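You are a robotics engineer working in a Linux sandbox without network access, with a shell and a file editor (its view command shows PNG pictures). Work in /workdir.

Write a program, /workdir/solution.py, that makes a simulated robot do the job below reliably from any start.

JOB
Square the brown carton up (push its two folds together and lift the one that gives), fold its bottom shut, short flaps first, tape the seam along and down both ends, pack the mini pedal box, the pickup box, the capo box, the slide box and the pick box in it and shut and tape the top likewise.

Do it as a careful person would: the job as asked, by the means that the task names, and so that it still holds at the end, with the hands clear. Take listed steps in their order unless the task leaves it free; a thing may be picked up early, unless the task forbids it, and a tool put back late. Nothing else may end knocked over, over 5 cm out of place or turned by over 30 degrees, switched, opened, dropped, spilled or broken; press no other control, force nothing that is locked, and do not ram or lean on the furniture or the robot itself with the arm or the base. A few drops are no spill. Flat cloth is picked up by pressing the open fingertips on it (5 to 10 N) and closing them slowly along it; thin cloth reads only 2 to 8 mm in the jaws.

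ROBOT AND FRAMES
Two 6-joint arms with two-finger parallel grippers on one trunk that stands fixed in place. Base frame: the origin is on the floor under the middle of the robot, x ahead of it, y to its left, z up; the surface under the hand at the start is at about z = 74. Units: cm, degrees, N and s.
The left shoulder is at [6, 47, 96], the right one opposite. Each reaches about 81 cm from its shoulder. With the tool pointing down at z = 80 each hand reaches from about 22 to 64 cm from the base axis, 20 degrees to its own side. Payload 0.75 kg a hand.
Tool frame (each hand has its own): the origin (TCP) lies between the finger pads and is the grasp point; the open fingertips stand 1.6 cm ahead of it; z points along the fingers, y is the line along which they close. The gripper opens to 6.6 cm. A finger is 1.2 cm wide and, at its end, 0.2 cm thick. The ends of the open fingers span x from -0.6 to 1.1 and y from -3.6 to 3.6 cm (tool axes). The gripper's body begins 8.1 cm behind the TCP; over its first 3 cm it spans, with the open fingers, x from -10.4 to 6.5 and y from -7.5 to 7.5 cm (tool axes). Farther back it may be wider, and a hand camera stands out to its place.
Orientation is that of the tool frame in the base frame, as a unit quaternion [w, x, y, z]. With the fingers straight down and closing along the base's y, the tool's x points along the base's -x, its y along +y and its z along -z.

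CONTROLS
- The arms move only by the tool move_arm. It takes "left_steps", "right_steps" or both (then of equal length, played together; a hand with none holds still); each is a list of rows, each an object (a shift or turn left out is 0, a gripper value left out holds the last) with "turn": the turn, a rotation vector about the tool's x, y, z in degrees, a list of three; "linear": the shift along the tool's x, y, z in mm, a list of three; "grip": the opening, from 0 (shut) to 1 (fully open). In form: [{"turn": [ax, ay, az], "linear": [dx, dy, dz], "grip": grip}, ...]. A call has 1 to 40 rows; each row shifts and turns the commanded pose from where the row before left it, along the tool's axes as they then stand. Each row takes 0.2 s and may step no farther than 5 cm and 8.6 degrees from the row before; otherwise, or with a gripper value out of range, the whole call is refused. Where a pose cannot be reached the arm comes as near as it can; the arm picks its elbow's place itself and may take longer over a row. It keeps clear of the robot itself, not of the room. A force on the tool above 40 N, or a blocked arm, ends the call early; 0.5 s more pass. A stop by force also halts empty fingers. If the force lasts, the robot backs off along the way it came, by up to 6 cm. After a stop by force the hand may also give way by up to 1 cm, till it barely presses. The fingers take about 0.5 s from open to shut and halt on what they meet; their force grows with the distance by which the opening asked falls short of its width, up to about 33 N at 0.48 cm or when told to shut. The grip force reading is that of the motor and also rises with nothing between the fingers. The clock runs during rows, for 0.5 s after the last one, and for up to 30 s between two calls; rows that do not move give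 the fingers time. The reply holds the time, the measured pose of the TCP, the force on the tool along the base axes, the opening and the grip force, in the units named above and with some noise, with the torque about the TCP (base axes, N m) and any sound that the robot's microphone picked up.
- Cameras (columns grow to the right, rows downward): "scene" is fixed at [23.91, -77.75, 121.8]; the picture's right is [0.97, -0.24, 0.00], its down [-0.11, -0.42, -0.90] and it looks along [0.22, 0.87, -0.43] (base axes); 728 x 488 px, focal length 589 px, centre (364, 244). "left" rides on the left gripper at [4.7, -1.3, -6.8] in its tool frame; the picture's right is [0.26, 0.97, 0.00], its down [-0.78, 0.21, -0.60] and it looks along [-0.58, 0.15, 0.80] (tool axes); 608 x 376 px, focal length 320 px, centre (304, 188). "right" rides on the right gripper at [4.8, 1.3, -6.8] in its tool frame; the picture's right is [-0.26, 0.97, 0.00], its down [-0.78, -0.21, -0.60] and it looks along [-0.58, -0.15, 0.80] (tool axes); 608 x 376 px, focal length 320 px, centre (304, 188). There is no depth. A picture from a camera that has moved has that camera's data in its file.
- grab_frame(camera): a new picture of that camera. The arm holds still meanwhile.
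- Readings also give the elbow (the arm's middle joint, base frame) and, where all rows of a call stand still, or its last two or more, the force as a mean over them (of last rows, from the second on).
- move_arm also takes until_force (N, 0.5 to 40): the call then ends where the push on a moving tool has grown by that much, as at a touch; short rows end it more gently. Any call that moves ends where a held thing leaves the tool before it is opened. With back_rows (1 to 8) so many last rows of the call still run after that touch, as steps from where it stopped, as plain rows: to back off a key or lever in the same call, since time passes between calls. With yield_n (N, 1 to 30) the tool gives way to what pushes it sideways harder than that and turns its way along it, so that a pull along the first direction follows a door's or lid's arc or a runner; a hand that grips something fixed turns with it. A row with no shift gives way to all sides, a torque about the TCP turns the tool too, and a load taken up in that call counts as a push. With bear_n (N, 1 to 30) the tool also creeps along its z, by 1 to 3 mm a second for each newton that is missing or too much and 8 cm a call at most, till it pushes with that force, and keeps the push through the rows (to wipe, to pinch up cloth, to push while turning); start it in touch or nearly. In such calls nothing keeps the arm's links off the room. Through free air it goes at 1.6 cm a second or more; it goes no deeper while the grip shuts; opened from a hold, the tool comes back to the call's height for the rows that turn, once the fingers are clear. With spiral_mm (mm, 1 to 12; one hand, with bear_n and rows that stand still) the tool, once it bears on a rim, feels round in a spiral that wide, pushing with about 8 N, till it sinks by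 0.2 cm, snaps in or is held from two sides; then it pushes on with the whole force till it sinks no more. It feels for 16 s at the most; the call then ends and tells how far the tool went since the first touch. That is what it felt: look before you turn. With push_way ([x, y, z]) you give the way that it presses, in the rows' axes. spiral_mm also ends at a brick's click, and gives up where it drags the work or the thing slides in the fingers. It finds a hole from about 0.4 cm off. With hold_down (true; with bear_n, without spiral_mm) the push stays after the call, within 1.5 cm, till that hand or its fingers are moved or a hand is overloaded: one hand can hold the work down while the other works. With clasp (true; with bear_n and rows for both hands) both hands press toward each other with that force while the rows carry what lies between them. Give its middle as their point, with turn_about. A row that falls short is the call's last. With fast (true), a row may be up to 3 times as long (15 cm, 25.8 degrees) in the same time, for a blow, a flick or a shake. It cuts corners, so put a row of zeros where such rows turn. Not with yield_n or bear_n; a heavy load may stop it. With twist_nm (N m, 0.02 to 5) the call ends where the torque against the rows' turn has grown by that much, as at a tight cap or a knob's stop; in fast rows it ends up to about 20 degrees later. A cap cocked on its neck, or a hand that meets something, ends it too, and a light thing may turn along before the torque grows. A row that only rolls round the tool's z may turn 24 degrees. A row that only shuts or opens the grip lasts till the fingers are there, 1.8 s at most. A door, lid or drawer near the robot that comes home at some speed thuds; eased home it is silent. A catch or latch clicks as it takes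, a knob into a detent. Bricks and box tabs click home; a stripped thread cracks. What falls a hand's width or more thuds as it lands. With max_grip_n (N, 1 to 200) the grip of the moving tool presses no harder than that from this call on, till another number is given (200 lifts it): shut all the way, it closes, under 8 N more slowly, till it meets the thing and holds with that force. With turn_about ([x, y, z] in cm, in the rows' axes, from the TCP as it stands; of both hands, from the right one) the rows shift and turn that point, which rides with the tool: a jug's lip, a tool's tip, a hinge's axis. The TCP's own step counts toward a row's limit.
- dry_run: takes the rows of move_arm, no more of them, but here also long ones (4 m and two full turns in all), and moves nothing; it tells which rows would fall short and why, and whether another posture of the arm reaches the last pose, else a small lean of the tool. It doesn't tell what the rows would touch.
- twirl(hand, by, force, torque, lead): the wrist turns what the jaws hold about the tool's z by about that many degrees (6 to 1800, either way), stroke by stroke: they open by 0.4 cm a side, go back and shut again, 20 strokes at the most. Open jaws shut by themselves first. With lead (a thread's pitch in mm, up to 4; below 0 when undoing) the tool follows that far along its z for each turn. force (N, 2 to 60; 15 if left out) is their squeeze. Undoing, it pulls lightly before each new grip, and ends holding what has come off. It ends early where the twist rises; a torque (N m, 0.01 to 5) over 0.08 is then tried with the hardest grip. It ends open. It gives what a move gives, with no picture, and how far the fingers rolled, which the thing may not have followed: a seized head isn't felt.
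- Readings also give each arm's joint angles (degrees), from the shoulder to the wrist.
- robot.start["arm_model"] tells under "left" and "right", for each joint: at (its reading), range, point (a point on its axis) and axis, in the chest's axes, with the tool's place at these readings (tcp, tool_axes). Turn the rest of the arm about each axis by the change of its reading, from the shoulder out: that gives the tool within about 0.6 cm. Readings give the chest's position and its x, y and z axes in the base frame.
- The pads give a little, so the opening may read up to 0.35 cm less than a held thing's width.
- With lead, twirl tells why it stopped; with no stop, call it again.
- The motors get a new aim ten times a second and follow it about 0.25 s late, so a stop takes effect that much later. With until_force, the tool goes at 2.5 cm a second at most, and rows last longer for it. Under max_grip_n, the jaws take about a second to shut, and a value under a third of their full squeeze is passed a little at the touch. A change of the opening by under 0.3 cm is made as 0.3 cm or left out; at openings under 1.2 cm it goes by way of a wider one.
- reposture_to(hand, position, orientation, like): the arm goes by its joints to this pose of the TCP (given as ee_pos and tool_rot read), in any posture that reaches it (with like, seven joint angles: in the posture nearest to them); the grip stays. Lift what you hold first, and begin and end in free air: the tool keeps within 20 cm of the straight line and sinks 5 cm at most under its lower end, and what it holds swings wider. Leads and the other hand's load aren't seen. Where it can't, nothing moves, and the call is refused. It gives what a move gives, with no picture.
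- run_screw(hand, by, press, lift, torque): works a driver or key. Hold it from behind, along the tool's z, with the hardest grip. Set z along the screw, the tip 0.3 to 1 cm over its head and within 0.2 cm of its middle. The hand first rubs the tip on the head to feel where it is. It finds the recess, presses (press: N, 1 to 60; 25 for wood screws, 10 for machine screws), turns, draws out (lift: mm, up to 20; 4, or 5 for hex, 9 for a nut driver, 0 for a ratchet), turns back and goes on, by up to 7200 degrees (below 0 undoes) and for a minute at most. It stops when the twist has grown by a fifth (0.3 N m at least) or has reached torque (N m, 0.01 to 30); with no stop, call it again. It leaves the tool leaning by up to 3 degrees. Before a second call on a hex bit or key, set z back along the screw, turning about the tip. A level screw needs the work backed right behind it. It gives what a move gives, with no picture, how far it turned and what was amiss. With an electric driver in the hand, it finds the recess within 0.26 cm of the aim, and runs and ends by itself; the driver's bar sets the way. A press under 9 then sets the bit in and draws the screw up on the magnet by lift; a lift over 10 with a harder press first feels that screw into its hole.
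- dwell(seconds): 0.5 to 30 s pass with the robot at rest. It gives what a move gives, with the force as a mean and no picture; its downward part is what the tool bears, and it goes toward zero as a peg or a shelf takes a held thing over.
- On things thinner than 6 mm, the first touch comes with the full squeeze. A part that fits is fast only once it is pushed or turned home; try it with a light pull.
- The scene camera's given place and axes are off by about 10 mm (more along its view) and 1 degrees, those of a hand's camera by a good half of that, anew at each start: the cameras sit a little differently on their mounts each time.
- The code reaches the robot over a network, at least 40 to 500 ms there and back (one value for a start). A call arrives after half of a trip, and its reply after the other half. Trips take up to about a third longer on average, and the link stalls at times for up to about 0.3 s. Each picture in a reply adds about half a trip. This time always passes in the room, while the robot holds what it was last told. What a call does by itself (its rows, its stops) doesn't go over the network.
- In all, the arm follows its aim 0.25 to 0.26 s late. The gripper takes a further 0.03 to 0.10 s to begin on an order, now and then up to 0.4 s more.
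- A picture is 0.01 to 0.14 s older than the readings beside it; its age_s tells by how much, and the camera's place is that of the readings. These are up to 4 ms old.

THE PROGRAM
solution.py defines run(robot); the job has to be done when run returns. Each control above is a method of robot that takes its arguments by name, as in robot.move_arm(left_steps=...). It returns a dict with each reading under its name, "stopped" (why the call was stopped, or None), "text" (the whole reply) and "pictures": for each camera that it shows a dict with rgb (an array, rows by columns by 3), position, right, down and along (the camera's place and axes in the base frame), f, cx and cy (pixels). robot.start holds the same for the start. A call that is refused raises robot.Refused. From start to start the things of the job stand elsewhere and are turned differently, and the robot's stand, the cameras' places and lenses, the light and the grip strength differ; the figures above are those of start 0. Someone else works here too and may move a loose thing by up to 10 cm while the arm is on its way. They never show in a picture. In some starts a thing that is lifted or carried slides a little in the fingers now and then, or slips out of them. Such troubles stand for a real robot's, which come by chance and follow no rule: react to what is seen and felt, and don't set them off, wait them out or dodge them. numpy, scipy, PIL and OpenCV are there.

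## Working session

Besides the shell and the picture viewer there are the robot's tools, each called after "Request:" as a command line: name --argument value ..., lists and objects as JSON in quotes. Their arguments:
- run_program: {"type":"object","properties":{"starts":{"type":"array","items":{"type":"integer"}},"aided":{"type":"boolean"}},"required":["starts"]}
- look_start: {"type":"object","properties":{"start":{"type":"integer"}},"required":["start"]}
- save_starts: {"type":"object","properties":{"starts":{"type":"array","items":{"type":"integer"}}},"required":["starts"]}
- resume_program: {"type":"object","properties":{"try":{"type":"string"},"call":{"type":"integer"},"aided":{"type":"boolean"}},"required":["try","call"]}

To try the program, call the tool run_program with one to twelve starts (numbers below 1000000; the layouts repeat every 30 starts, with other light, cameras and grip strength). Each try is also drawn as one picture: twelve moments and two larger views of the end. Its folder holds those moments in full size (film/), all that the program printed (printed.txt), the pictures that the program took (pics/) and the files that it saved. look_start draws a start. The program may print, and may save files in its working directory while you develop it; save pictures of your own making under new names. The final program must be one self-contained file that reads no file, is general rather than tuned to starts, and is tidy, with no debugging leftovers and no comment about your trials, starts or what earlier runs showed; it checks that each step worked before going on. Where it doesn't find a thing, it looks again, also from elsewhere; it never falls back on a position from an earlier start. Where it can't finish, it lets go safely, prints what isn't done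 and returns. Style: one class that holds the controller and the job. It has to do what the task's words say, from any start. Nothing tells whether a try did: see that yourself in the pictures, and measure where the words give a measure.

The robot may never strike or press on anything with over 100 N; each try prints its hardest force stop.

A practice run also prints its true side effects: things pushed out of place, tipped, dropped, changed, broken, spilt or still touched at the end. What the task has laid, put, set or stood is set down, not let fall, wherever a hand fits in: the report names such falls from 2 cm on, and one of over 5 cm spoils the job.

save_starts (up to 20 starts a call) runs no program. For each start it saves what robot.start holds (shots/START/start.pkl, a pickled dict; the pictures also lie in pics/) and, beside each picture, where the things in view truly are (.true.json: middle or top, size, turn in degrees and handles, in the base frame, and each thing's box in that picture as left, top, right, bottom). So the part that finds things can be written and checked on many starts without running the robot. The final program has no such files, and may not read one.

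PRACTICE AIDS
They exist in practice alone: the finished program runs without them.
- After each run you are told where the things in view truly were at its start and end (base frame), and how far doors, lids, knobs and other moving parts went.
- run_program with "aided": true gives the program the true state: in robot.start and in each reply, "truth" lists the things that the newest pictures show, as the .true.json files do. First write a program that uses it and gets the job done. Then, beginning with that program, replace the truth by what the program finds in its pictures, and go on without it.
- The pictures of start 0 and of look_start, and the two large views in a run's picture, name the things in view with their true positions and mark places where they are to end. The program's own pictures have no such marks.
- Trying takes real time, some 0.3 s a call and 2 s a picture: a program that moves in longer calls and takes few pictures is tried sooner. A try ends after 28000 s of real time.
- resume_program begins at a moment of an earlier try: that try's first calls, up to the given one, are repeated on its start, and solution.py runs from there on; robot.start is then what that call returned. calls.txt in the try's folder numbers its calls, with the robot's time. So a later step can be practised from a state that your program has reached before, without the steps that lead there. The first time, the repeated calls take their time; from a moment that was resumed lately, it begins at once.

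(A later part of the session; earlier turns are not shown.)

```bash
cd /workdir; cat src/c_vision.py src/d_control.py
```

```text
# ---------------------------------------------------------------- calibration

# The joint angles (left, right) from which the hand cameras survey the table.
SURVEY = [((-28, -10, 91, -2, 97, -13), (52, 6, 77, 5, 98, 37)),
          ((20, -14, 132, -45, 74, 97), (68, 4, 116, -48, 35, 10)),
          ((-25, -38, 145, -86, 33, -56), (17, 9, 95, 68, 54, 62)),
          ((7, 44, 78, -60, 106, -24), (47, 40, 48, 5, 90, -59)),
          ((-36, 40, 59, -40, 82, 18), (-11, 34, 77, 48, 102, -46)),
          ((-41, 28, 62, -21, 73, -2), (-53, 2, 155, 66, 95, 2)),
          ((-73, 46, 54, 56, 102, 15), (-23, -46, 145, 48, 69, -117)),
          ((-58, 18, 60, -6, 100, -27), (13, -21, 102, -2, 103, -1))]
# How far off a hand's joint readings and its camera's mount may be, and a single picture beyond that.
ERROR_SPREAD = vec(1, 1.5, 1.5, 2.5, 2.5, 2.5, 0.6, 0.6, 0.6, 0.5, 0.5, 0.5)
PICTURE_SPREAD = vec(0.04, 0.04, 0.04, 0.08, 0.08, 0.08)
# Planes, with their extents, that lie about as the table's top and the leaflet's face do.
PLANES = [(shift(15, -70, TABLE + 3), (65, 120)), (shift(55, -65, TABLE - 4) @ turn('y', -53), (45, 90))]
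FINGER_CORNERS = np.array([(x, y, z) for xs, ys, z in [((-0.35, 0.85), (0, 0.2), 1.6), ((-1.7, 1.7), (0, 1.8), -1.5),
                                                       ((-3, 2.6), (0, 2.6), -4.2)] for x in xs for y in ys])


def camera_frame(shot, errors):
    """Where the camera of a picture was, given the errors of its arm's readings and of its mount."""
    return forward(shot.hand, shot.joints + errors[:6]) @ shot.mount @ step_frame(errors[6:])


def project(shot, points, camera=None):
    """The pixels of points in a picture."""
    local = apply(invert(shot.camera if camera is None else camera), points)
    return local[..., :2] / np.maximum(local[..., 2:], 0.5) * shot.focal + shot.centre


def rays(shot, pixels):
    return unit(np.c_[(pixels - shot.centre) / shot.focal, np.ones(len(pixels))]) @ shot.camera[:3, :3].T


def tinted(shot, colour):
    """Where a picture has a colour, given as hue, its spread and the least saturation."""
    hue, saturation, value = np.moveaxis(cv2.cvtColor(shot.rgb, cv2.COLOR_RGB2HSV_FULL), -1, 0)
    return (np.abs(wrap(hue * (360 / 256) - colour[0])) < colour[1]) & (saturation > 255 * colour[2]) & (value > 40)


def finger_mask(shot, border):
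    """Where a picture is not covered by the hand's own fingers."""
    mask = np.ones(shot.rgb.shape[:2], np.uint8)
    for side in (1, -1):
        corners = (FINGER_CORNERS + vec(0, shot.opening / 2, 0)) * vec(1, side, 1)
        pixels = project(shot, corners, invert(shot.tool) @ shot.camera)
        cv2.fillConvexPoly(mask, cv2.convexHull(np.round(pixels).astype(np.int32)), 0)
    return cv2.erode(mask, np.ones((2 * border + 1,) * 2))


def plane_to_picture(shot, plane, scale):
    """The homography from a raster on a frame's x-y plane, `scale` pixels to the cm, into a picture."""
    lens = np.array([[shot.focal, 0, shot.centre[0]], [0, shot.focal, shot.centre[1]], [0, 0, 1]])
    return lens @ (invert(shot.camera) @ plane)[:3, [0, 1, 3]] @ np.diag([1 / scale, 1 / scale, 1])


def features(shot):
    """Pixels and descriptors of a picture's features: as it is, and as if it faced each of the PLANES."""
    grey, free = cv2.cvtColor(shot.rgb, cv2.COLOR_RGB2GRAY), finger_mask(shot, 10)
    free[:4] = free[-4:] = free[:, :4] = free[:, -4:] = 0
    sift, found = cv2.SIFT_create(1200, contrastThreshold=0.012, enable_precise_upscale=True), []
    for plane, size in [(None, None)] + PLANES:
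        if plane is None:
            warp, view, mask = np.eye(3), grey, free
        else:
            warp, size = plane_to_picture(shot, plane, 8), (8 * size[0], 8 * size[1])
            view = cv2.warpPerspective(grey, warp, size, flags=cv2.INTER_CUBIC | cv2.WARP_INVERSE_MAP,
                                       borderMode=cv2.BORDER_REPLICATE)
            mask = cv2.warpPerspective(free, warp, size, flags=cv2.INTER_NEAREST | cv2.WARP_INVERSE_MAP)
        keys = [key for key in sift.detect(view, mask) if key.size < 14 and (warp @ vec(*key.pt, 1))[2] > 0]
        if plane is not None:
            keys = list({key.pt: key for key in keys}.values())
            for key in keys:
                key.angle = 0
        looks = sift.compute(view, keys)[1] if keys else np.ones((0, 128), np.float32)
        pixels = np.array([(*key.pt, 1) for key in keys]).reshape(-1, 3) @ warp.T
        found.append((pixels[:, :2] / pixels[:, 2:], np.sqrt(looks / (looks.sum(1)[:, None] + 1))))
    return found


def matches(shot_a, shot_b, found_a, found_b, tolerance):
    """The features that look alike in two pictures, among those whose rays pass within the tolerance."""
    (pixels_a, looks_a), (pixels_b, looks_b) = found_a, found_b
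    if min(len(pixels_a), len(pixels_b)) < 2:
        return np.zeros((0, 2), int)
    ray_a, ray_b = rays(shot_a, pixels_a), rays(shot_b, pixels_b)
    base = unit(origin(shot_b.camera) - origin(shot_a.camera))
    meet = (np.abs(unit(np.cross(base, ray_a)) @ ray_b.T) < tolerance) & ((ray_a @ base)[:, None] > ray_b @ base - tolerance)
    alike = looks_a @ looks_b.T * meet
    a, b = np.arange(len(alike)), alike.argmax(1)
    mutual, best = alike.argmax(0)[b] == a, alike[a, b]
    alike[a, b] = 0
    return np.c_[a, b][mutual & (best > 0.88) & (1 - best < 0.6 * (1 - alike.max(1)))]


def feature_tracks(shots, found, rough):
    """Sightings of points that three or more pictures show: picture, point and pixel of each."""
    parent = {}

    def root(key):
        while parent.setdefault(key, key) != key:
            key = parent[key]
        return key

    for i, j in itertools.combinations(range(len(shots)), 2):
        pairs = [((i, kind, a), (j, kind, b)) for kind, both in enumerate(zip(found[i], found[j]))
                 for a, b in matches(shots[i], shots[j], *both, 0.15 if rough else 0.008)]
        if rough:
            if len(pairs) < 12:
                continue
            flat = [np.array([(found[k][kind][0][x] - shots[k].centre) / shots[k].focal for k, kind, x in side])
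                    for side in zip(*pairs)]
            _, agree = cv2.findEssentialMat(*flat, np.eye(3), cv2.RANSAC, 0.999, 1 / shots[i].focal, 300)
            pairs = list(itertools.compress(pairs, agree[:, 0])) if agree is not None and agree.sum() >= 12 else []
        for a, b in pairs:
            parent[root(a)] = root(b)
    groups = {}
    for key in list(parent):
        groups.setdefault(root(key), []).append(key)
    tracks = [group for group in groups.values() if len(group) == len({key[0] for key in group}) >= 3]
    if len(tracks) < 30:
        raise Trouble('the pictures have too little in common to calibrate the arms')
    rows = np.array([(i, k, *found[i][kind][0][x]) for k, track in enumerate(tracks) for i, kind, x in track])
    return rows[:, 0].astype(int), rows[:, 1].astype(int), rows[:, 2:]


def totals(index, values, count):
    """The sums of the values that have the same index."""
    columns = [np.bincount(index, column, count) for column in values.reshape(len(index), -1).T]
    return np.stack(columns, -1).reshape((count,) + values.shape[1:])


def known_heights(shots, picture, point, pixels):
    """The height that each point has if it lies on the top of the box whose colour is all about it."""
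    heights, at = np.full(point.max() + 1, np.nan), np.round(pixels).astype(int)
    for kind in BOXES.values():
        shares = np.array([cv2.blur(tinted(shot, kind.colour).astype(np.float32), (13, 13)) for shot in shots])
        share = np.bincount(point, shares[picture, at[:, 1], at[:, 0]]) / np.bincount(point)
        heights[share > 0.4] = TRAY_FLOOR + kind.size[2]
    return heights


def adjust_bundle(shots, errors, picture, point, pixels, blur):
    """Fits both hands' errors and the points to sightings that may at first miss by `blur` pixels.

    Returns the errors, the points that fit well, and how many of those each picture shows.
    """
    count, points_count = len(shots), point.max() + 1
    focal = np.array([shot.focal for shot in shots])[picture, None]
    seen = (pixels - np.array([shot.centre for shot in shots])[picture]) / focal
    cameras = np.array([shot.camera for shot in shots])
    ray = unit(np.einsum('nij,nj->ni', cameras[picture, :3, :3], np.c_[seen, np.ones(len(seen))]))
    across = np.eye(3) - ray[:, :, None] * ray[:, None, :]
    points = np.linalg.solve(totals(point, across, points_count) + 1e-6 * np.eye(3),
                             totals(point, across @ origin(cameras)[picture, :, None], points_count))[..., 0]
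    heights = known_heights(shots, picture, point, pixels)
    prior = np.r_[ERROR_SPREAD, ERROR_SPREAD, np.tile(PICTURE_SPREAD, count)] ** -2.0
    unknowns = np.r_[errors['left'], errors['right'], np.zeros(6 * count)]
    chain = np.c_[np.zeros((6 * count, 24)), np.eye(6 * count)]
    for k in range(24):
        for i, shot in enumerate(shots):
            first = 12 * HANDS.index(shot.hand)
            errors = unknowns[first:first + 12]
            camera = camera_frame(shot, errors)
            cameras[i] = camera @ step_frame(unknowns[24 + 6 * i:30 + 6 * i])
            if k % 6 == 0:
                chain[6 * i:6 * i + 6, first:first + 12] = np.array(
                    [step_between(camera, camera_frame(shot, errors + nudge)) for nudge in np.eye(12) * 0.01]).T / 0.01
        view = invert(cameras)[picture]
        local = apply(view, points[point, None])[:, 0]
        depth = np.maximum(local[:, 2:], 3)
        miss, scale = (local[:, :2] / depth - seen) * focal, max(0.6, blur * 0.7 ** k)
        weight = ((local[:, 2] > 3) / (scale ** 2 + norm(miss) ** 2))[:, None, None]
        slope = np.concatenate([np.eye(2) + np.zeros((len(seen), 1, 1)), -(local[:, :2] / depth)[..., None]], 2)
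        slope *= (focal / depth)[..., None]
        by_point = slope @ view[:, :3, :3]
        by_camera = np.concatenate([-slope, np.radians(np.cross(slope, local[:, None]))], 2)
        point_t, camera_t = (weight * np.swapaxes(by, 1, 2) for by in (by_point, by_camera))
        firm = totals(point, point_t @ by_point, points_count) + 1e-3 * np.eye(3)
        pull = totals(point, point_t @ miss[..., None], points_count)
        above = np.nan_to_num(points[:, 2] - heights, nan=99)
        trust = (np.abs(above) < 0.8) / ((scale / 6) ** 2 + above ** 2)
        firm[:, 2, 2] += trust
        pull[:, 2, 0] += trust * above
        loose = np.linalg.inv(firm)
        mixed = np.zeros((points_count, count, 6, 3))
        mixed[point, picture] = camera_t @ by_point
        mixed = mixed.reshape(points_count, -1, 3)
        passed = mixed @ loose
        stiffness = -np.tensordot(passed, mixed, ((0, 2), (0, 2)))
        for i, own in enumerate(totals(picture, camera_t @ by_camera, count)):
            stiffness[6 * i:6 * i + 6, 6 * i:6 * i + 6] += own
        force = totals(picture, camera_t @ miss[..., None], count).ravel() - (passed @ pull).sum(0)[:, 0]
        change = -np.linalg.solve(chain.T @ stiffness @ chain + np.diag(prior), chain.T @ force + prior * unknowns)
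        unknowns += change
        points -= (loose @ (pull + ((chain @ change) @ mixed)[..., None]))[..., 0]
    fits = (norm(miss) < 1.2) & (local[:, 2] > 3)
    sharp = (np.bincount(point, fits) >= 3) & (np.trace(loose, axis1=1, axis2=2) < 0.3 ** 2)
    errors = dict(zip(HANDS, unknowns[:24].reshape(2, 12)))
    return errors, points[sharp], np.bincount(picture, fits & sharp[point], count)


# The balls of a hand that may touch the work, and the clearance beyond which more is of no use.
TIP_BALLS, AMPLE = 16, 2.0
SHORTLIST = 16


def Move(pose, choices, course, opening, cost=0.0):
    """What a hand is to do: pose(*choices, *course) gives a path of tool frames for each choice."""
    return SimpleNamespace(pose=pose, choices=choices, course=course, opening=opening, cost=cost)


def at(poses, *course):
    """Each hand's frames for points of its course."""
    return {hand: pose(*course) for hand, pose in poses.items()}


def worth(room):
    """What so much clearance or slack is worth to the planner."""
    return np.minimum(room, AMPLE) + 10 * np.clip(room - 0.5, -0.5, 0)


class CartonPacker:
    """The controller of the two arms, and the job."""

    def __init__(self, robot):
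        self.robot = robot
        self.reading = robot.start
        self.errors = {hand: np.zeros(12) for hand in HANDS}
        self.mount = {hand: invert(read_tool(hand, robot.start)) @ read_camera(robot.start['pictures'][hand])
                      for hand in HANDS}
        self.command = {hand: read_tool(hand, robot.start) for hand in HANDS}
        self.aim = {hand: self.joints(hand) for hand in HANDS}
        self.drive = {hand: np.zeros(6) for hand in HANDS}
        self.opening = {hand: OPEN for hand in HANDS}
        self.load = {hand: None for hand in HANDS}
        self.carton = self.gun = self.tray = self.leaflet = self.table = None
        self.boxes, self.packed = {}, []

    # ------------------------------------------------------------ the controller

    def joints(self, hand):
        """The true joint angles, from the last reading."""
        coarse, fine = read_joints(hand, self.reading), inverse(hand, read_tool(hand, self.reading))
        return (fine if np.abs(fine - coarse).max() < 0.3 else coarse) + self.errors[hand][:6]

    def tool(self, hand):
        return forward(hand, self.joints(hand))

    def aimed(self, hand):
        return forward(hand, self.aim[hand])

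    def behind(self, hand):
        """How far the tool stays from where it is aimed."""
        return norm(origin(self.tool(hand)) - origin(self.aimed(hand)))

    def width(self, hand):
        return self.reading[hand + '_grip_width']

    def command_for(self, hand, q, drive):
        """The frame to command so that the soft joints come to rest at q."""
        return forward(hand, q - self.errors[hand][:6] + lag(q, drive))

    def rows(self, hand, track):
        """Rows of move_arm along a track of joint angles, each with the state that it leads to."""
        command, q, drive = self.command[hand], self.aim[hand], self.drive[hand]
        for goal in track:
            drive, q = np.clip(drive + (goal - q) / 0.15, -1, 1), goal
            step = step_between(command, self.command_for(hand, q, drive))
            step[:3] *= min(1, 4.95 / (norm(step[:3]) + 1e-9))
            step[3:] *= min(1, 8.5 / (norm(step[3:]) + 1e-9))
            command = command @ step_frame(step)
            yield {'linear': (step[:3] * 10).tolist(), 'turn': step[3:].tolist()}, (command, q, drive)

    def play(self, tracks, openings=None, rest=0, free=False, **feel):
        """Runs joint tracks of equal length, and then `rest` rows that stand still.

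        After a move through free air the commanded frames are reckoned anew from the readings.
        """
        openings = dict(openings or {})
        count = max([len(track) for track in tracks.values()], default=0)
        tracks = {hand: list(tracks.get(hand, [self.aim[hand]] * count)) for hand in {*tracks, *openings}}
        for hand, track in tracks.items():
            track += [track[-1] if track else self.aim[hand]] * rest
        self.opening.update(openings)
        done, count = 0, count + rest
        while done < count:
            steps = {hand: list(self.rows(hand, track[done:done + 40])) for hand, track in tracks.items()}
            for hand, opening in openings.items():
                steps[hand][0][0]['grip'] = min(1.0, opening / OPEN)
            openings = {}
            self.reading = self.robot.move_arm(**{hand + '_steps': [row for row, _ in steps[hand]] for hand in steps}, **feel)
            stop, played = self.reading['stopped'], min(40, count - done)
            row = re.search(r'row (\d+)', stop or '')
            played = max(1, min(played, int(row.group(1)))) if row else played
            for hand in steps:
                self.command[hand], self.aim[hand], self.drive[hand] = steps[hand][played - 1][1]
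            done += played
            if stop:
                self.command = {hand: read_tool(hand, self.reading) for hand in HANDS}
                if 'left the tool' in stop and all(self.load[hand] is None or self.width(hand) > 0.15 for hand in HANDS):
                    count += 1
                    for track in tracks.values():
                        track.append(track[-1])
                    continue
            elif 'out of reach' in self.reading['text']:
                stop = 'a hand fell short of its aim'
                self.command.update({hand: read_tool(hand, self.reading) for hand in tracks})
            if stop:
                for hand in HANDS:
                    self.aim[hand], self.drive[hand] = self.joints(hand), np.zeros(6)
                raise Trouble(stop)
        if free:
            for hand in tracks:
                self.command[hand] = self.command_for(hand, self.joints(hand), self.drive[hand])

    def follow(self, paths, step=1.2, swing=6.0, **options):
        """Takes the tools together through their waypoints, at most `step` cm and `swing` degrees a row."""
        paths = {hand: join(self.aimed(hand), path) for hand, path in paths.items()}
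        stations, shares = np.linspace(0, 1, max(len(path) for path in paths.values())), []
        for start, end in zip(stations, stations[1:]):
            legs = [step_between(part_way(path, start), part_way(path, end)) for path in paths.values()]
            count = int(max(max(norm(leg[:3]) / step, norm(leg[3:]) / swing) for leg in legs) + 0.999) or 1
            shares += list(np.linspace(start, end, count + 1)[1:])
        frames = {hand: [part_way(path, share) for share in shares] for hand, path in paths.items()}
        for hand in paths:
            if slack(hand, np.array(frames[hand])) < -0.15:
                raise Trouble(f'the {hand} arm cannot follow its path')
        self.play({hand: inverse(hand, np.array(frames[hand])) for hand in paths}, **options)

    def grip(self, **openings):
        self.play({}, openings, rest=3)

    def holds(self, hand, width):
        return max(width - 0.5, 0.1) < self.width(hand) < width + 0.5

    def take_hold(self, hand, path, width, what):
        """Brings the open fingers round a thing and shuts them."""
        opening = self.opening[hand]
        self.follow({hand: path}, step=1.5, rest=1)
        self.grip(**{hand: 0})
        self.note('gripped', what, self.width(hand))
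        if not self.holds(hand, width):
            self.grip(**{hand: opening})
            raise Trouble(f'{what} is not between the fingers')

    def wait(self, seconds):
        self.reading = self.robot.dwell(seconds=seconds)

    def picture(self, hand):
        """A new picture of a hand's camera, with the frames of the tool and the camera."""
        picture = self.robot.grab_frame(camera=hand)['pictures'][hand]
        coarse, fine = read_joints(hand, self.reading), inverse(hand, read_camera(picture) @ invert(self.mount[hand]))
        shot = SimpleNamespace(hand=hand, rgb=picture['rgb'], focal=picture['f'], mount=self.mount[hand],
                               centre=vec(picture['cx'], picture['cy']) - 0.5, opening=self.width(hand),
                               joints=fine if np.abs(fine - coarse).max() < 1 else coarse)
        self.place_shot(shot)
        return shot

    def place_shot(self, shot):
        shot.tool = forward(shot.hand, shot.joints + self.errors[shot.hand][:6])
        shot.camera = camera_frame(shot, self.errors[shot.hand])

    # ------------------------------------------------------------ the planner

    def solids(self):
        """What stands about, by name."""
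        solids = {'table': [block(shift(60, 0, TABLE - 10), 200, 300, 20)], 'platform': PLATFORM}
        for name, frame, solid in (('gun', self.gun, GUN_HEAD), ('handle', self.gun, GUN_HANDLE),
                                   ('tray', self.tray, TRAY), ('leaflet', self.leaflet, LEAFLET)):
            if frame is not None:
                solids[name] = moved(frame, solid)
        if self.carton is not None:
            solids['carton'] = carton_solid(self.carton)
        solids.update({name: [block(frame, *BOXES[name].size)] for name, frame in self.boxes.items()})
        return solids

    def around(self, *skip):
        return [part for name, solid in self.solids().items() if name not in skip for part in solid]

    def balls(self, hand, opening=None):
        """The balls of a hand, with those of what it holds."""
        balls, load = hand_balls(hand, self.opening[hand] if opening is None else opening), self.load[hand]
        return balls if load is None else np.vstack([balls, np.c_[load, np.full(len(load), 0.3)]])

    @staticmethod
    def clearance(hand, q, balls, solids):
        """How far an arm keeps from the solids, and from those that only its fingertips may touch."""
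        centres, radii = arm_balls(hand, q, balls)
        low, high = centres.reshape(-1, 3).min(0), centres.reshape(-1, 3).max(0)
        nearest = np.full(q.shape[:-1], 9.0)
        for solid, first in zip(solids, (0, TIP_BALLS)):
            near = [(frame, half) for frame, half in solid
                    if norm(origin(frame) - np.clip(origin(frame), low, high)).min() < norm(half) + 8]
            nearest = np.minimum(nearest, (distance(centres[..., first:, :], near) - radii[first:]).min(-1))
        return nearest

    @staticmethod
    def apart(q, balls):
        """How far the two arms keep from each other, less the room that the robot insists on."""
        (a, radii_a), (b, radii_b) = (arm_balls(hand, q[hand], balls[hand]) for hand in HANDS)
        squares = (a * a).sum(-1)[..., None] + (b * b).sum(-1)[..., None, :] - 2 * a @ np.swapaxes(b, -1, -2)
        return (np.sqrt(np.maximum(squares, 0)) - radii_a[:, None] - radii_b).min((-1, -2)) - 2

    def judge(self, hand, paths, opening, cost, mind_other, touch=(), skip=(), **instead):
        """The best candidate paths: for each its score, the least clearance or slack that it leaves, and its index.

        The fingertips may touch the solids named in `touch`, those in `skip` do not count, and
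        further arguments replace solids by name. Hopeless candidates are not looked at closely.
        """
        solids = {name: solid for name, solid in {**self.solids(), **instead}.items() if name not in skip}
        groups = [[part for name in solids if (name in touch) == touched for part in solids[name]]
                  for touched in (False, True)]
        balls, other = self.balls(hand, opening), OTHER[hand]
        cost, rooms = np.ravel(cost) + np.zeros(len(paths)), slack(hand, paths)
        best = []
        for batch in np.array_split(np.argsort(cost - worth(rooms)), len(paths) * paths.shape[1] // 400 + 1):
            if not len(batch) or len(best) == SHORTLIST and worth(rooms[batch[0]]) - cost[batch[0]] < max(best[-1][0], -25):
                break
            q = inverse(hand, paths[batch])
            room = self.clearance(hand, q, balls, groups)
            if mind_other:
                room = np.minimum(room, self.apart({hand: q, other: self.aim[other]}, {hand: balls, other: self.balls(other)}))
            room = np.minimum(room.min(-1), rooms[batch])
            best = sorted(best + list(zip(worth(room) - cost[batch], room, batch)), reverse=True)[:SHORTLIST]
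        return best

    def weigh(self, moves, mind_other=True, **options):
        """The best choice for the move of one hand, or for those of both together, and the room that it leaves."""
        paths = {hand: move.pose(*move.choices, *move.course) for hand, move in moves.items()}
        ranked = [self.judge(hand, paths[hand], move.opening, move.cost, mind_other and len(moves) == 1, **options)
                  for hand, move in moves.items()]
        balls = {hand: self.balls(hand, move.opening) for hand, move in moves.items()}
        best = SimpleNamespace(score=-np.inf)
        for entries in itertools.product(*ranked):
            scores, rooms, indices = zip(*entries)
            if sum(scores) > best.score:
                q = {hand: inverse(hand, paths[hand][i]) for hand, i in zip(moves, indices)}
                gap = self.apart(q, balls).min() if len(moves) == 2 else AMPLE
                score = sum(scores) + worth(gap + 1) - AMPLE + min(worth(gap), 0)
                if score > best.score:
                    best = SimpleNamespace(score=score, room=min(*rooms, gap), poses={
                        hand: partial(move.pose, *[column[i] for column in move.choices])
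                        for (hand, move), i in zip(moves.items(), indices)})
        return best

    def plan(self, purpose, *variants, **options):
        """For each hand, the function from points of its course to frames, in the best of the variants."""
        best = max((self.weigh(moves, **options) for moves in variants), key=lambda found: found.score)
        if best.room < 0.1:
            raise Trouble(f'there is no room to {purpose}')
        return best.poses

    @staticmethod
    def joint_track(hand, stations, step=3.6, swing=7.5):
        """Joint angles from station to station, so close that each makes a row."""
        track = []
        for start, goal in zip(stations, stations[1:]):
            tools = forward(hand, start + (goal - start) * np.linspace(0, 1, 9)[:, None])
            change = invert(tools[:-1]) @ tools[1:]
            turned = np.degrees(np.arccos(np.clip(np.trace(change, axis1=1, axis2=2) / 2 - 1, -1, 1)))
            count = int(max(8 * norm(origin(change)).max() / step, 8 * turned.max() / swing,
                            np.abs(goal - start).max() / 9)) + 1
            track += list(start + (goal - start) * np.arange(1, count + 1)[:, None] / count)
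        return np.array(track)

    def route(self, hand, goal, balls, other_q):
        """A clear track to a goal, by way of raised poses where need be, or None."""
        start, solids, other, legs = self.aim[hand], [self.around()], OTHER[hand], {}

        def room(q):
            return np.minimum(self.clearance(hand, q, balls, solids),
                              self.apart({hand: q, other: other_q}, {hand: balls, other: self.balls(other)}))

        def stations(q):
            up, back, inward = grid((0, 7, 15, 26), (0, 8), (0, 12))
            home = unit((SHOULDER[hand] + vec(20, 0, 0) - origin(forward(hand, q))) * vec(1, 1, 0))
            tools = shift(inward * home[0], inward * home[1], up) @ forward(hand, q) @ shift(0, 0, -back)
            return [q] + list(inverse(hand, tools[1:][slack(hand, tools[1:]) > 0])[:, 0])

        def clear(a, b):
            key = (*a, *b)
            if key not in legs:
                track = self.joint_track(hand, [a, b], 2.0, 5.0)
                places = origin(forward(hand, track))
                need = np.minimum.reduce([np.full(len(track), 2.5)] + [
                    level + norm(places - place) / 6 for level, place in ends])
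                legs[key] = (room(track) >= need).all()
            return legs[key]

        ends = [(room(q) - 0.4, origin(forward(hand, q))) for q in (start, goal)]
        ways = [[start, a, b, goal] for a in stations(start) for b in stations(goal)]
        ways += [[start, a, REST[hand], b, goal] for _, a, b, _ in ways]
        for way in sorted(ways, key=lambda way: norm(np.diff(way, axis=0) * vec(2, 2, 1.5, 1, 1, 0.7)).sum()):
            way = [start] + [b for a, b in zip(way, way[1:]) if b is not a]
            if all(clear(a, b) for a, b in zip(way, way[1:])):
                return self.joint_track(hand, way)
        return None

    def travel(self, goals, openings=None, rest=0):
        """Takes the hands through free air to frames or to joint angles, together where they can."""
        goals = {hand: goal if goal.ndim == 1 else inverse(hand, goal) for hand, goal in goals.items()}
        balls = {hand: self.balls(hand, max(self.opening[hand], (openings or {}).get(hand, 0))) for hand in HANDS}
        for order in itertools.permutations(goals):
            where, tracks = dict(self.aim), {}
            for hand in order:
                tracks[hand] = self.route(hand, goals[hand], balls[hand], where[OTHER[hand]])
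                if tracks[hand] is None:
                    break
                where[hand] = goals[hand]
            else:
                count = max(len(track) for track in tracks.values())
                even = {hand: track[np.minimum(np.arange(count), len(track) - 1)] for hand, track in tracks.items()}
                gaps = self.apart({**self.aim, **even}, balls)
                if len(tracks) == 1 or gaps.min() > min(3, gaps[-1] - 0.2):
                    return self.play(even, openings, rest, free=True)
                for hand in order:
                    self.play({hand: tracks[hand]}, openings if hand == order[0] else None, rest, free=True)
                return None
        raise Trouble('there is no clear way for the ' + ' and '.join(goals) + ' hand')


    def park(self, *hands):
        self.travel({hand: REST[hand] for hand in hands})

    def begin(self, poses, opening, *course):
        """Takes the hands through free air to a point of their course at the carton, and sees that it is still there."""
        self.travel({hand: path[0] for hand, path in at(poses, *course).items()}, dict.fromkeys(poses, opening), rest=1)
        self.check_carton([self.picture(hand) for hand in poses])
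```

```bash
cd /workdir; cat src/e_look.py src/f_square.py src/g_carton.py
```

```text
    # ------------------------------------------------------------ looking

    def calibrate(self):
        """Surveys the table, and finds the errors of the arms' readings from what the pictures have in common."""
        shots = []
        for pair in SURVEY:
            self.travel({hand: vec(*q) for hand, q in zip(HANDS, pair)}, rest=1)
            shots += [self.picture(hand) for hand in HANDS]
        found = [features(shot) for shot in shots]
        for rough, blur in ((True, 20), (False, 2)):
            errors, points, counts = adjust_bundle(shots, self.errors, *feature_tracks(shots, found, rough), blur)
            for hand in HANDS:
                self.aim[hand] = self.aim[hand] + (errors[hand] - self.errors[hand])[:6]
            self.errors = errors
            for shot in shots:
                self.place_shot(shot)
        self.see_table(shots, points)

    def look_at(self, place, hands=HANDS, span=40, slants=(25, 40)):
        """Pictures of a place, from poses near to where the hands are."""
        moves = {}
        for hand in hands:
            def pose(bearing, slant, roll, reach, mount=self.mount[hand]):
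                camera = shift(*place) @ lean(bearing, slant) @ turn('z', roll) @ turn('x', -7) @ shift(0, 0, -reach)
                return camera @ invert(mount)

            choices = grid(range(0, 360, 20), slants, range(0, 360, 30), (span, 1.2 * span))
            way = norm(inverse(hand, pose(*choices)) - self.aim[hand])
            moves[hand] = Move(pose, choices, (), OPEN, way / 200 + choices[3] / span)
        poses = self.plan('look', moves)
        self.travel({hand: poses[hand]()[0] for hand in hands},
                    {hand: OPEN for hand in hands if self.load[hand] is None}, rest=1)
        return [self.picture(hand) for hand in hands]

    def look_at_carton(self):
        self.see_carton(self.look_at(origin(self.carton.frame)))

    def look_at_gun(self):
        self.see_gun(self.look_at(origin(self.gun), ('right',), span=32, slants=(10, 25)))

    def look_at_held_gun(self):
        """Shows the gun to the left camera, to find how it sits in the fingers."""
        def show(x, y, bearing, pitch):
            return stand(x, y, 112, bearing) @ turn('y', pitch) @ turn('x', 90) @ invert(self.gun_in_hand)

        choices = grid((34, 42), (-22, -32), (-60, -40, -20), (70, 90))
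        show = self.plan('show the tape gun', {'right': Move(show, choices, (), 2.2)})['right']
        self.travel({'right': show()[0]}, rest=1)
        middle = origin(self.tool('right') @ self.gun_in_hand @ shift(5))
        self.see_held_gun(self.look_at(middle, ('left',), span=34, slants=(55, 70)))

    # ------------------------------------------------------------ squaring the carton up

    @staticmethod
    def stop_pose(ground, bearing, slant, roll, gap=0, up=0):
        """The left hand with its shut fingertips on the table, as a stop for the left fold."""
        tips = lean(bearing, slant) @ turn('z', roll)
        corners = apply(tips, TIP_CORNERS)
        return ground @ shift(-HALF_LENGTH - gap - corners[..., 0].max(-1), 0, up - corners[..., 2].min(-1)) @ tips @ TIPS

    def squaring_place(self):
        """Where the flat carton is to lie, so that the left hand finds room between it and the boxes."""
        yaw = np.clip(yaw_of(ground_of(self.carton)), -94, -84)

        def stop(x, y, bearing, roll, gap):
            return self.stop_pose(stand(x, y, TABLE, yaw), bearing, 42, roll, gap)

        x, y, bearing, _ = choices = grid(range(27, 44, 2), np.arange(-31, -7, 1.5), (-14, 0, 14), (-90, 90))
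        room = self.room_for(stand(x, y, TABLE, yaw), outline([block(shift(8, 0, 1), 38, 26, 0)]), 'carton', 'gun', 'handle')
        cost = np.hypot(x - 38, y + 11) / 20 + (bearing / 35) ** 2 + np.maximum(2 - room[:, None], 0)
        move = Move(stop, choices, (vec(1.5),), 0, cost)
        found = self.plan('square the carton up', {'left': move}, skip=('carton', 'table'), mind_other=False)['left']
        return stand(found.args[0][0], found.args[1][0], TABLE, yaw)

    def make_room(self):
        """Drags the gun aside if it is in the way of the flat carton, or of the right hand at its fold."""
        goal, flat = self.squaring_place(), carton_solid(lying_carton(np.eye(4), 2))
        swept = moved(glide(ground_of(self.carton), goal, ramp(0.2, 1)), flat) + moved(goal, [block(shift(29, 0, 3), 8, 8, 6)])
        guns = shift(0, -np.arange(0, 25.0))[:, None] @ self.gun
        room = distance(apply(guns, outline(GUN_HEAD + GUN_HANDLE)), swept).min((1, 2))
        away = np.argmax(np.minimum(room, 2.5) - np.arange(len(room)) / 1000)
        if away > 1:
            self.drag_gun(guns[away, 0])

    def slide_carton(self, goal, at=10, loops=2, radius=2):
        """Presses two fingertips on the flat carton and draws it over the table."""
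        start = ground_of(self.carton)

        def press(bearing, slant, roll, share, up):
            swirl = shift(radius * sin(360 * loops * share), radius * (cos(360 * loops * share) - 1) / 2)
            tips = glide(start, goal, share) @ swirl @ shift(at, 0, 1.2 + 0.6 * sin(slant) + up)
            return tips @ lean(bearing, slant) @ turn('z', roll) @ TIPS

        _, slant, _ = choices = grid(range(0, 360, 30), (0, 7), (0, 180))
        move = Move(press, choices, (vec(0, 0, 0.5, 1, 1), vec(6, 0, 0, 0, 6)), OPEN, slant / 40)
        (hand, press), = self.plan('slide the carton', *[{hand: move} for hand in HANDS], skip=('carton',), touch=('table',)).items()
        self.park(OTHER[hand])
        self.begin({hand: press}, OPEN, 0, 6)
        self.follow({hand: press(0, vec(1, 0.2))})
        self.follow({hand: press(ramp(0, 1, count=32), 0.2)}, rest=1, bear_n=8)
        self.note('slid')
        self.follow({hand: press(1, 6)}, step=2.5, free=True)
        self.carton = lying_carton(goal, 2)

    def lies_well(self):
        off = step_between(ground_of(self.carton), self.squaring_place())
        return self.carton.shear >= 12 or norm(off[:2]) < 2.2 and abs(off[5]) < 4

    def plan_squaring(self, ground, first):
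        """The left hand as a stop, and the right one with the edge of its outer finger at the right fold."""
        opening = 5.5

        def lifter(aside, roll, shear, gap=0, up=0):
            edge = shift(HALF_LENGTH + 2 * HALF_WIDTH * cos(shear) + gap, aside, CARD + 2 * HALF_WIDTH * sin(shear) + up)
            return ground @ edge @ lean(180, 16) @ shift(-opening / 2) @ turn('z', roll) @ TIPS

        bearing, slant, roll = stops = grid(range(-21, 36, 7), (40, 44), np.r_[-114:-65:6, 66:115:6])
        corners = apply(lean(bearing, slant) @ turn('z', roll), TIP_CORNERS)[:, 0]
        lead = corners[np.arange(len(corners)), corners[..., 0].argmax(-1), 2] - corners[..., 2].min(-1)
        lifters, shears = grid((-1, 0, 1), (-90, 90)), vec(first, first, 50, 82, 82, 105, 135)
        course = vec(1.5, 1, -0.6, 0, 3, 12, 14), vec(6, 0, 0, 0, 6, 12, 16)
        moves = {'left': Move(partial(self.stop_pose, ground), stops, course, 0,
                              np.abs(bearing) / 40 - slant / 20 + 8 * np.abs(lead - 0.45)[:, None]),
                 'right': Move(lifter, lifters, (shears, np.r_[1, [0] * 6], np.r_[6, [0] * 6]), opening, np.abs(lifters[0]) / 4)}
        poses = self.plan('square the carton up', moves, touch=('table', 'carton'), carton=carton_solid(lying_carton(ground, shears)))
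        self.travel({'left': poses['left'](1.5, 6)[0], 'right': poses['right'](first, 1.5, 6)[0]}, {'left': 0, 'right': opening}, rest=1)
        self.check_carton([self.picture(hand) for hand in HANDS])
        return poses['left'], poses['right']

    def open_folds(self, ground, stop, lifter, level):
        """Pushes the two folds together and lifts the right one, and tells whether the carton gave.

        It gives only to the very edges of the fingertips, set level with its creases; so the right
        hand first feels for the table.
        """
        def edge(hand, pose, *place):
            return origin(invert(ground) @ self.tool(hand) @ invert(pose[0]) @ ground @ shift(*place))

        def fold():
            return edge('right', lifter(0), HALF_LENGTH + 2 * HALF_WIDTH, 0, CARD)

        def span():
            return norm(fold() - edge('left', stop(0, 0), -HALF_LENGTH, 0, CARD))

        flat = CARD + 2 * HALF_WIDTH * sin(2)
        self.follow({'left': stop(vec(1.5, 1.1), vec(1.8, 0.8)), 'right': lifter(2, vec(1.5, 1.1), vec(1, 0))}, rest=1, free=True)
        self.follow({'left': stop(0.7, -0.4), 'right': lifter(2, 1.1, -flat - 0.4)}, step=0.3, rest=1)
        up = level = level + np.clip(fold()[2], -0.3, 0.3)
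        for left, right, above in ((0.7, vec(1.1, 1, 0.7), vec(0.6, 0.2, 0)), (0.1, 0.2, 0)):
            self.follow({'left': stop(left, -0.4), 'right': lifter(2, right, up + above)}, step=0.25, rest=1)
            up -= fold()[2] - flat - level
        self.follow({'left': stop(-0.6, -0.4), 'right': lifter(2, -0.6, up)}, step=0.3, rest=1)
        shut, shears = span(), ramp(2, 29, count=8)
        self.note('squeezed', level, up, shut, self.reading['right_finger_force'])
        # Till it gives, the carton tilts as a whole, and its fold swings wider than an opening wall would.
        gaps = np.sqrt(38 ** 2 - (2 * HALF_WIDTH * sin(shears)) ** 2) - 2 * HALF_LENGTH - 2 * HALF_WIDTH * cos(shears) - 0.6
        self.follow({'right': lifter(shears, gaps, up)}, step=0.8, rest=1)
        for gap in gaps[-1] - np.arange(0.5, 3.1, 0.5):
            self.follow({'right': lifter(29, gap, up)}, step=0.3, rest=1)
            push = self.reading['right_finger_force']
            self.note('squeezed', gap, span(), push)
            if span() < shut - 0.65 - push / 30:
                return True
            if push > 10:
                break
        self.follow({'right': lifter(shears[::-1], np.r_[gaps[:0:-1], 1], up)}, step=1.5)
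        self.follow({'left': stop(vec(1, 1), vec(0.3, 6)), 'right': lifter(2, vec(1, 1), vec(1, 6))}, step=2.5, free=True)
        return False

    def raise_walls(self, level):
        """Opens the carton, and carries its right fold so far over that the walls stay upright."""
        ground, first = ground_of(self.carton), self.carton.shear
        stop, lifter = self.plan_squaring(ground, first)
        if first >= 12:
            self.follow({'left': stop(vec(1.5, 1, -0.3), vec(1.5, -0.3, -0.3)), 'right': lifter(first, vec(1.5, 1, -0.3), -0.6)})
        elif self.open_folds(ground, stop, lifter, level):
            first = 33
        else:
            return
        self.follow({'left': stop(-0.2, -0.3), 'right': lifter(ramp(first, 80, count=14), 0, -0.4)})
        self.follow({'right': lifter(80, 0, -0.4)}, rest=10, bear_n=8, hold_down=True)
        self.note('upright', self.reading['right_finger_force'])
        self.follow({'left': stop(vec(1, 3, 12, 14), vec(0.5, 6, 12, 16))}, step=2.5, free=True)
        self.note('left gone')
        self.follow({'right': lifter(ramp(80, 137, count=12), 0, -0.4)}, bear_n=8, hold_down=True)
        self.note('over')
        self.wait(10)
        self.follow({'right': lifter(ramp(137, 84, count=12), 0, -0.4)}, step=1.5, bear_n=6)
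        self.note('back')
        self.follow({'right': lifter(84, vec(0.8, 2, 3), vec(0.5, 2, 8))}, step=2, free=True)
        self.carton = lying_carton(ground, 82)

    def square_up(self):
        if self.lies_well():
            self.raise_walls(next(self.levels))
        else:
            self.make_room()
            self.slide_carton(self.squaring_place())

    # ------------------------------------------------------------ standing it up and closing it

    def room_for(self, frames, points, *skip):
        """How far a thing, given by points in its frame, keeps from the rest along each of its paths."""
        return distance(apply(frames, points), self.around('table', *skip)).min((-1, -2))

    def footing(self, frames, flaps=0):
        """How well the carton stands along each of these paths, with its upper flaps at an angle."""
        shape = new_carton(np.eye(4), upper=[flaps] * 4, lower=[90 * (frames[0, 0, 2, 3] < ON_FLAPS - 4)] * 4)
        corners = apply(frames, outline([block(np.eye(4), 23, 17, 0)], 30))
        return np.minimum(self.room_for(frames, outline(carton_solid(shape), 6), 'carton', *self.packed) - 1,
                          corners[..., 0].min((1, 2)) - self.table[0] + 3)

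    @staticmethod
    def handiness(frames):
        """How well the left hand reaches the flaps of the carton at each of these places."""
        return (73.5 - norm((origin(frames) - SHOULDER['left'])[:, -1, :2])) / 2

    def taping_room(self, frames):
        """The room for the right arm and the gun along the seam of the carton at each of these places."""
        gun_in_hand = invert(gun_grip(GUN_DROOP))
        tools, head = seam_tools(frames[:, -1:], gun_in_hand, *SEAM), outline(moved(gun_in_hand, GUN_HEAD), 6)
        return np.minimum.reduce([slack('right', tools), distance(apply(tools, head), PLATFORM).min((1, 2)) + 1.5,
                                  self.room_for(tools, head, 'carton', 'platform', 'gun', 'handle', *self.packed)])

    def best_place(self, paths, wish, margins, cost=0.0):
        """Which of the carton's paths best keeps the margins and ends near the wished x, y and yaw."""
        x, y, yaw = paths[:, -1, 0, 3], paths[:, -1, 1, 3], yaw_of(paths[:, -1])
        cost, best = np.ravel(cost) + np.hypot(x - wish[0], (y - wish[1]) / 1.5) + np.abs(yaw - wish[2]) / 5, (-np.inf,)
        for batch in np.array_split(np.argsort(cost), 30):
            if 15 - cost[batch[0]] > best[0]:
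                room = np.minimum.reduce([margin(paths[batch]) for margin in (self.footing, *margins)])
                best = max(best, *zip(10 * np.minimum(room, 1.5) - cost[batch], batch))
        return best[1]

    def choose_place(self, height, wish, *margins):
        x, y, yaw = grid(range(-9, 9), np.arange(-13.5, 8, 1.5), range(-30, 16, 5))
        places = stand(wish[0] + x, wish[1] + y, height, wish[2] + yaw)
        return places[self.best_place(places, wish, margins), 0]

    def closing_place(self, height):
        """Where both hands reach the flaps, and the gun has room along the seam."""
        return self.choose_place(height, TAPING, self.taping_room, self.handiness)

    def stand_up(self, goal):
        """Takes the lying carton by its uppermost near flap, and stands it on its other end."""
        start, carton = self.carton.frame, self.carton
        heading, points = yaw_of(start), outline(carton_solid(changed(carton, frame=np.eye(4))))

        def carried(half_turns, lift, share):
            tilt, moving = 90 * np.clip(1.1 - share / 0.6, 0, 1), np.clip((share - 0.1) / 0.8, 0, 1)
            height = (goal[2, 3] - TABLE) * cos(tilt) + (start[2, 3] - TABLE) * sin(tilt)
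            x, y = (start[k, 3] + (goal[k, 3] - start[k, 3]) * moving for k in (0, 1))
            yaw = heading + (yaw_of(goal) + 180 * half_turns - heading) * np.clip((share - 0.2) / 0.7, 0, 1)
            return stand(x, y, TABLE + height + lift * np.minimum(1, 10 * np.minimum(share, 1 - share)), yaw) @ turn('x', tilt)

        def pinch(half_turns, lift, along, skew, pitch, roll, share, back=0):
            flap = flap_frame(changed(carton, frame=carried(half_turns, lift, share)), 2, -pitch * np.clip(1 - 4 * share, 0, 1))
            return flap @ shift(along, 0, FLAP - 2.3) @ turn('y', 180 + skew) @ turn('z', roll) @ shift(0, 0, -back)

        choices = grid((-1, 0, 1), (3, 10), (-5, 0, 5), range(-50, 51, 20), (0, 7, 14), (0, 180))
        half_turns, lift, along, skew, pitch, _ = choices
        shares = np.linspace(0, 1, 11)
        tight = np.clip(1.5 - self.room_for(carried(half_turns, lift, shares[1:-1]), points, 'carton'), 0, 9)[:, None]
        cost = 2 * tight + lift / 30 + np.abs(along) / 8 + np.abs(skew) / 100 + pitch / 14 + np.abs(half_turns) / 5
        move = Move(pinch, choices, (np.r_[0, shares, 1], np.r_[7, 0 * shares, 7]), 4, cost)
        self.park('left')
        pinch = self.plan('stand the carton up', {'right': move}, skip=('carton',))['right']
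        self.begin({'right': pinch}, 4, 0, 7)
        self.take_hold('right', pinch(0), CARD, 'the flap')
        self.follow({'right': pinch(np.linspace(0, 1, 41))}, step=1.8, rest=2)
        self.note('stood', self.width('right'))
        self.grip(right=4)
        self.follow({'right': pinch(1, 8)}, step=2, free=True)
        self.carton = changed(carton, frame=goal)

    @staticmethod
    def clasp_moves(way, place, tilts, rolls):
        """Both hands' ways to clasp the carton's ends at a place on them, and to take it along a way.

        The way gives the carton's frames for shares of it. Only fingertips that meet the card
        squarely hold on it, so the hands tilt as little as they can.
        """
        def clasp(end, first, last, roll, share, gap=0, up=0):
            tilt = first + (last - first) * share
            tips = shift(0, *place) @ turn('z', end) @ shift(HALF_LENGTH + CARD + 0.6 * sin(tilt) + gap)
            return shift(0, 0, up) @ way(share) @ tips @ lean(180, 90 - tilt) @ turn('z', roll * cos(end)) @ TIPS

        first, last, _ = choices = grid(tilts, tilts, rolls)
        shares = np.linspace(0, 1, 13)
        course = np.r_[0, shares, 1], np.r_[2.5, 0 * shares, 2.5], np.r_[5, 0 * shares, 5]
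        cost = (first + last) / 100 + 2 * (np.maximum(first, last) > 5)
        return {hand: Move(partial(clasp, end), choices, course, 5.8, cost) for hand, end in zip(HANDS, (180, 0))}

    def clasp_carton(self, purpose, way, moves, force):
        def squeezed(shares):
            return {hand: pressing(hand, tools, tools @ invert(TIPS), push * way(shares)[..., :3, 0])
                    for (hand, tools), push in zip(at(poses, shares).items(), (force, -force))}

        poses = self.plan(purpose, moves, skip=('carton', *self.packed))
        self.begin(poses, 5.8, 0, 2.5, 5)
        self.follow(at(poses, 0, vec(2.5, 0.5)), step=1.5)
        self.follow(squeezed(vec(0)), step=0.5, rest=1)
        self.note('clasped')
        self.follow(squeezed(np.linspace(0, 0.5, 16)), step=1.5)
        self.note('half')
        self.follow(squeezed(np.linspace(0.5, 1, 16)), step=1.5, rest=1)
        self.note('carried')
        self.follow(at(poses, 1, vec(0.5, 2.5, 2.5), vec(0, 0, 5)), free=True)

    def shunt_carton(self, wish, *margins):
        """Slides the standing carton toward a wished place.

        Slanting fingertips slip sideways on card; so it goes lengthwise, turns on the spot and goes lengthwise again.
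        """
        start = self.carton.frame

        def way(first, turned, second, share):
            a, b, c = (np.clip(3 * share - k, 0, 1) for k in range(3))
            return start @ shift(first * a) @ turn('z', turned * b) @ shift(second * c)

        first, _, second = choices = grid(range(-10, 11, 2), range(-72, 73, 4), range(-10, 11, 2))
        best = self.best_place(way(*choices, vec(1, 1.5, 2, 3) / 3), wish, margins, (np.abs(first) + np.abs(second)) / 6)
        way = partial(way, *[column[best, 0] for column in choices])
        self.clasp_carton('move the carton', way, self.clasp_moves(way, (0, 2.5), (0, 3, 25, 35, 45, 55, 62), (0, 180)), 7)
        self.place_carton(changed(self.carton, frame=way(1.0)))

    def tip_over(self):
        """Lays the carton on its far wall."""
        start = self.carton.frame

        def way(ground, share):
            tilt = np.interp(share, (0.1, 0.9), (0, 90))
            height = (ON_FLAPS - TABLE) * cos(tilt) + (HALF_WIDTH + CARD) * sin(tilt) + np.interp(share, (0, 0.1, 0.9, 1), (0, 2, 2, 0))
            return glide(start @ shift(0, 0, TABLE - start[2, 3]), ground, tilt / 90) @ shift(0, 0, height) @ turn('x', -tilt)

        def moves(ground):
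            return self.clasp_moves(partial(way, ground), (-4, 0), (0, 3), range(-60, 1, 15))

        ground = max(stand(38, vec(-14, -17, -20, -23), TABLE, -90),
                     key=lambda ground: self.weigh(moves(ground), skip=('carton',)).score + ground[1, 3] / 20)
        self.clasp_carton('tip the carton over', partial(way, ground), moves(ground), 10)
        self.carton = changed(lying_carton(ground, 90), lower=[90] * 4)

    def flap_tip(self, k, angle, reach, out, up, along=0):
        """A level frame where fingertips meet an upper flap's outer face, with x toward that face.

        While the flap is steep, they meet its edge with their tapered sides.
        """
        carton = changed(self.carton, shear=90)
        tip = origin(flap_frame(carton, k, angle) @ shift(along * (1 - k // 2 * 2), -0.4, reach))
        early = (FLAP - reach) * np.maximum(0.3 * cos(angle) - sin(angle), 0)
        return stand(tip[..., 0], tip[..., 1], tip[..., 2] + up, yaw_of(wall_frame(carton, k)) + 90) @ shift(-early - out)

    def with_flaps(self, walls, angles):
        """The carton with some of its upper flaps at an angle, or going through several."""
        return changed(self.carton, upper=[angles if k in walls else a for k, a in enumerate(self.carton.upper)])

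    def fold_short_flaps(self):
        """Pushes both short flaps in together, and so far down that they come to rest about level."""
        first = min(self.carton.upper[1::2])

        def push(k, tilt, slant, more, roll, angle, out=0, up=0):
            tip = self.flap_tip(k, angle, np.interp(angle, (60, 120, 150), (6, 4.5, 3.5)), out, up)
            return tip @ turn('x', tilt) @ lean(0, slant + more * np.interp(angle, (90, 135), (1, 0))) @ turn('z', roll) @ TIPS

        tilt, slant, more, roll = choices = grid((-18, -9, 0, 9, 18), (3, 8, 13, 17, 22), (0, 18), (-90, 0, 90, 180))
        # Leaning farther, the finger's tapered side would meet the crease.
        cost = 9 * (slant > np.select([roll == 0, roll == 180], [22, 17], 13)) + np.abs(tilt) / 40 + slant / 60
        course = np.maximum(vec(0, 0, 0, 50, 95, 142), first), vec(2.5, 2.5, 0, 0, 0, 0), vec(6, 0, 0, 0, 0, 0)
        moves = {hand: Move(partial(push, k), choices, course, 0, cost) for hand, k in zip(HANDS, (3, 1))}
        poses = self.plan('fold the short flaps', moves, touch=('carton',), skip=self.packed,
                          carton=carton_solid(self.with_flaps((1, 3), course[0])))
        self.begin(poses, 0, first, 2.5, 6)
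        self.follow(at(poses, first, vec(2.5, 0)), step=1.5)
        self.follow(at(poses, ramp(first, 165, count=20)), step=1)
        self.wait(10)
        self.note('shorts')
        self.follow(at(poses, ramp(165, 60, count=7)), step=1.5)
        self.follow(at(poses, 60, 2, 6), step=2.5, free=True)
        self.carton = changed(self.with_flaps((1, 3), 84), shear=90)

    def fold_long_flaps(self):
        """Pushes both long flaps shut together, and holds them till their creases have set."""
        first = min(self.carton.upper[::2])

        def push(k, along, bearing, slant, roll, angle, out=0, up=0):
            return self.flap_tip(k, angle, 6.2, out, up, along) @ lean(bearing, slant) @ turn('z', roll) @ TIPS

        bearing, slant, roll = choices = grid(range(-140, 141, 20), (12, 22, 32, 44, 54), (-90, 0, 90, 180))
        course = np.maximum(vec(0, 0, 0, 45, 90), first), vec(1.2, 1.2, 0, 0, 0), vec(5, 0, 0, 0, 0)
        cost = np.abs(bearing) / 300 + np.maximum(15 - slant * cos(bearing), 0) / 15 + (roll % 180) / 300
        variants = [{hand: Move(partial(push, k, along), choices, course, 0, cost - along / 40) for hand, k in zip(HANDS, (2, 0))}
                    for along in (0, -4, -7.5)]
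        poses = self.plan('fold the long flaps', *variants, touch=('carton',), skip=self.packed,
                          carton=carton_solid(self.with_flaps((0, 2), course[0])))
        self.begin(poses, 0, first, 1.2, 5)
        self.follow(at(poses, first, vec(1.2, 0)), step=1.5)
        # The long flaps wedge on the corners of the short ones, which give way only slowly.
        for angle in range(int(first) + 15, 66, 8):
            self.follow(at(poses, angle), step=0.8, rest=1)
            for _ in range(5):
                if sum(self.behind(hand) for hand in HANDS) < 2.4:
                    break
                self.wait(2)
            self.note('half', angle)
        self.follow(at(poses, ramp(66, 106)), step=1)
        self.wait(10)
        self.note('bent')
        self.follow(at(poses, ramp(106, 35)), step=1.5)
        self.follow(at(poses, 35, 1, 5), step=2.5, free=True)
        self.carton = self.with_flaps((0, 2), 53)
```

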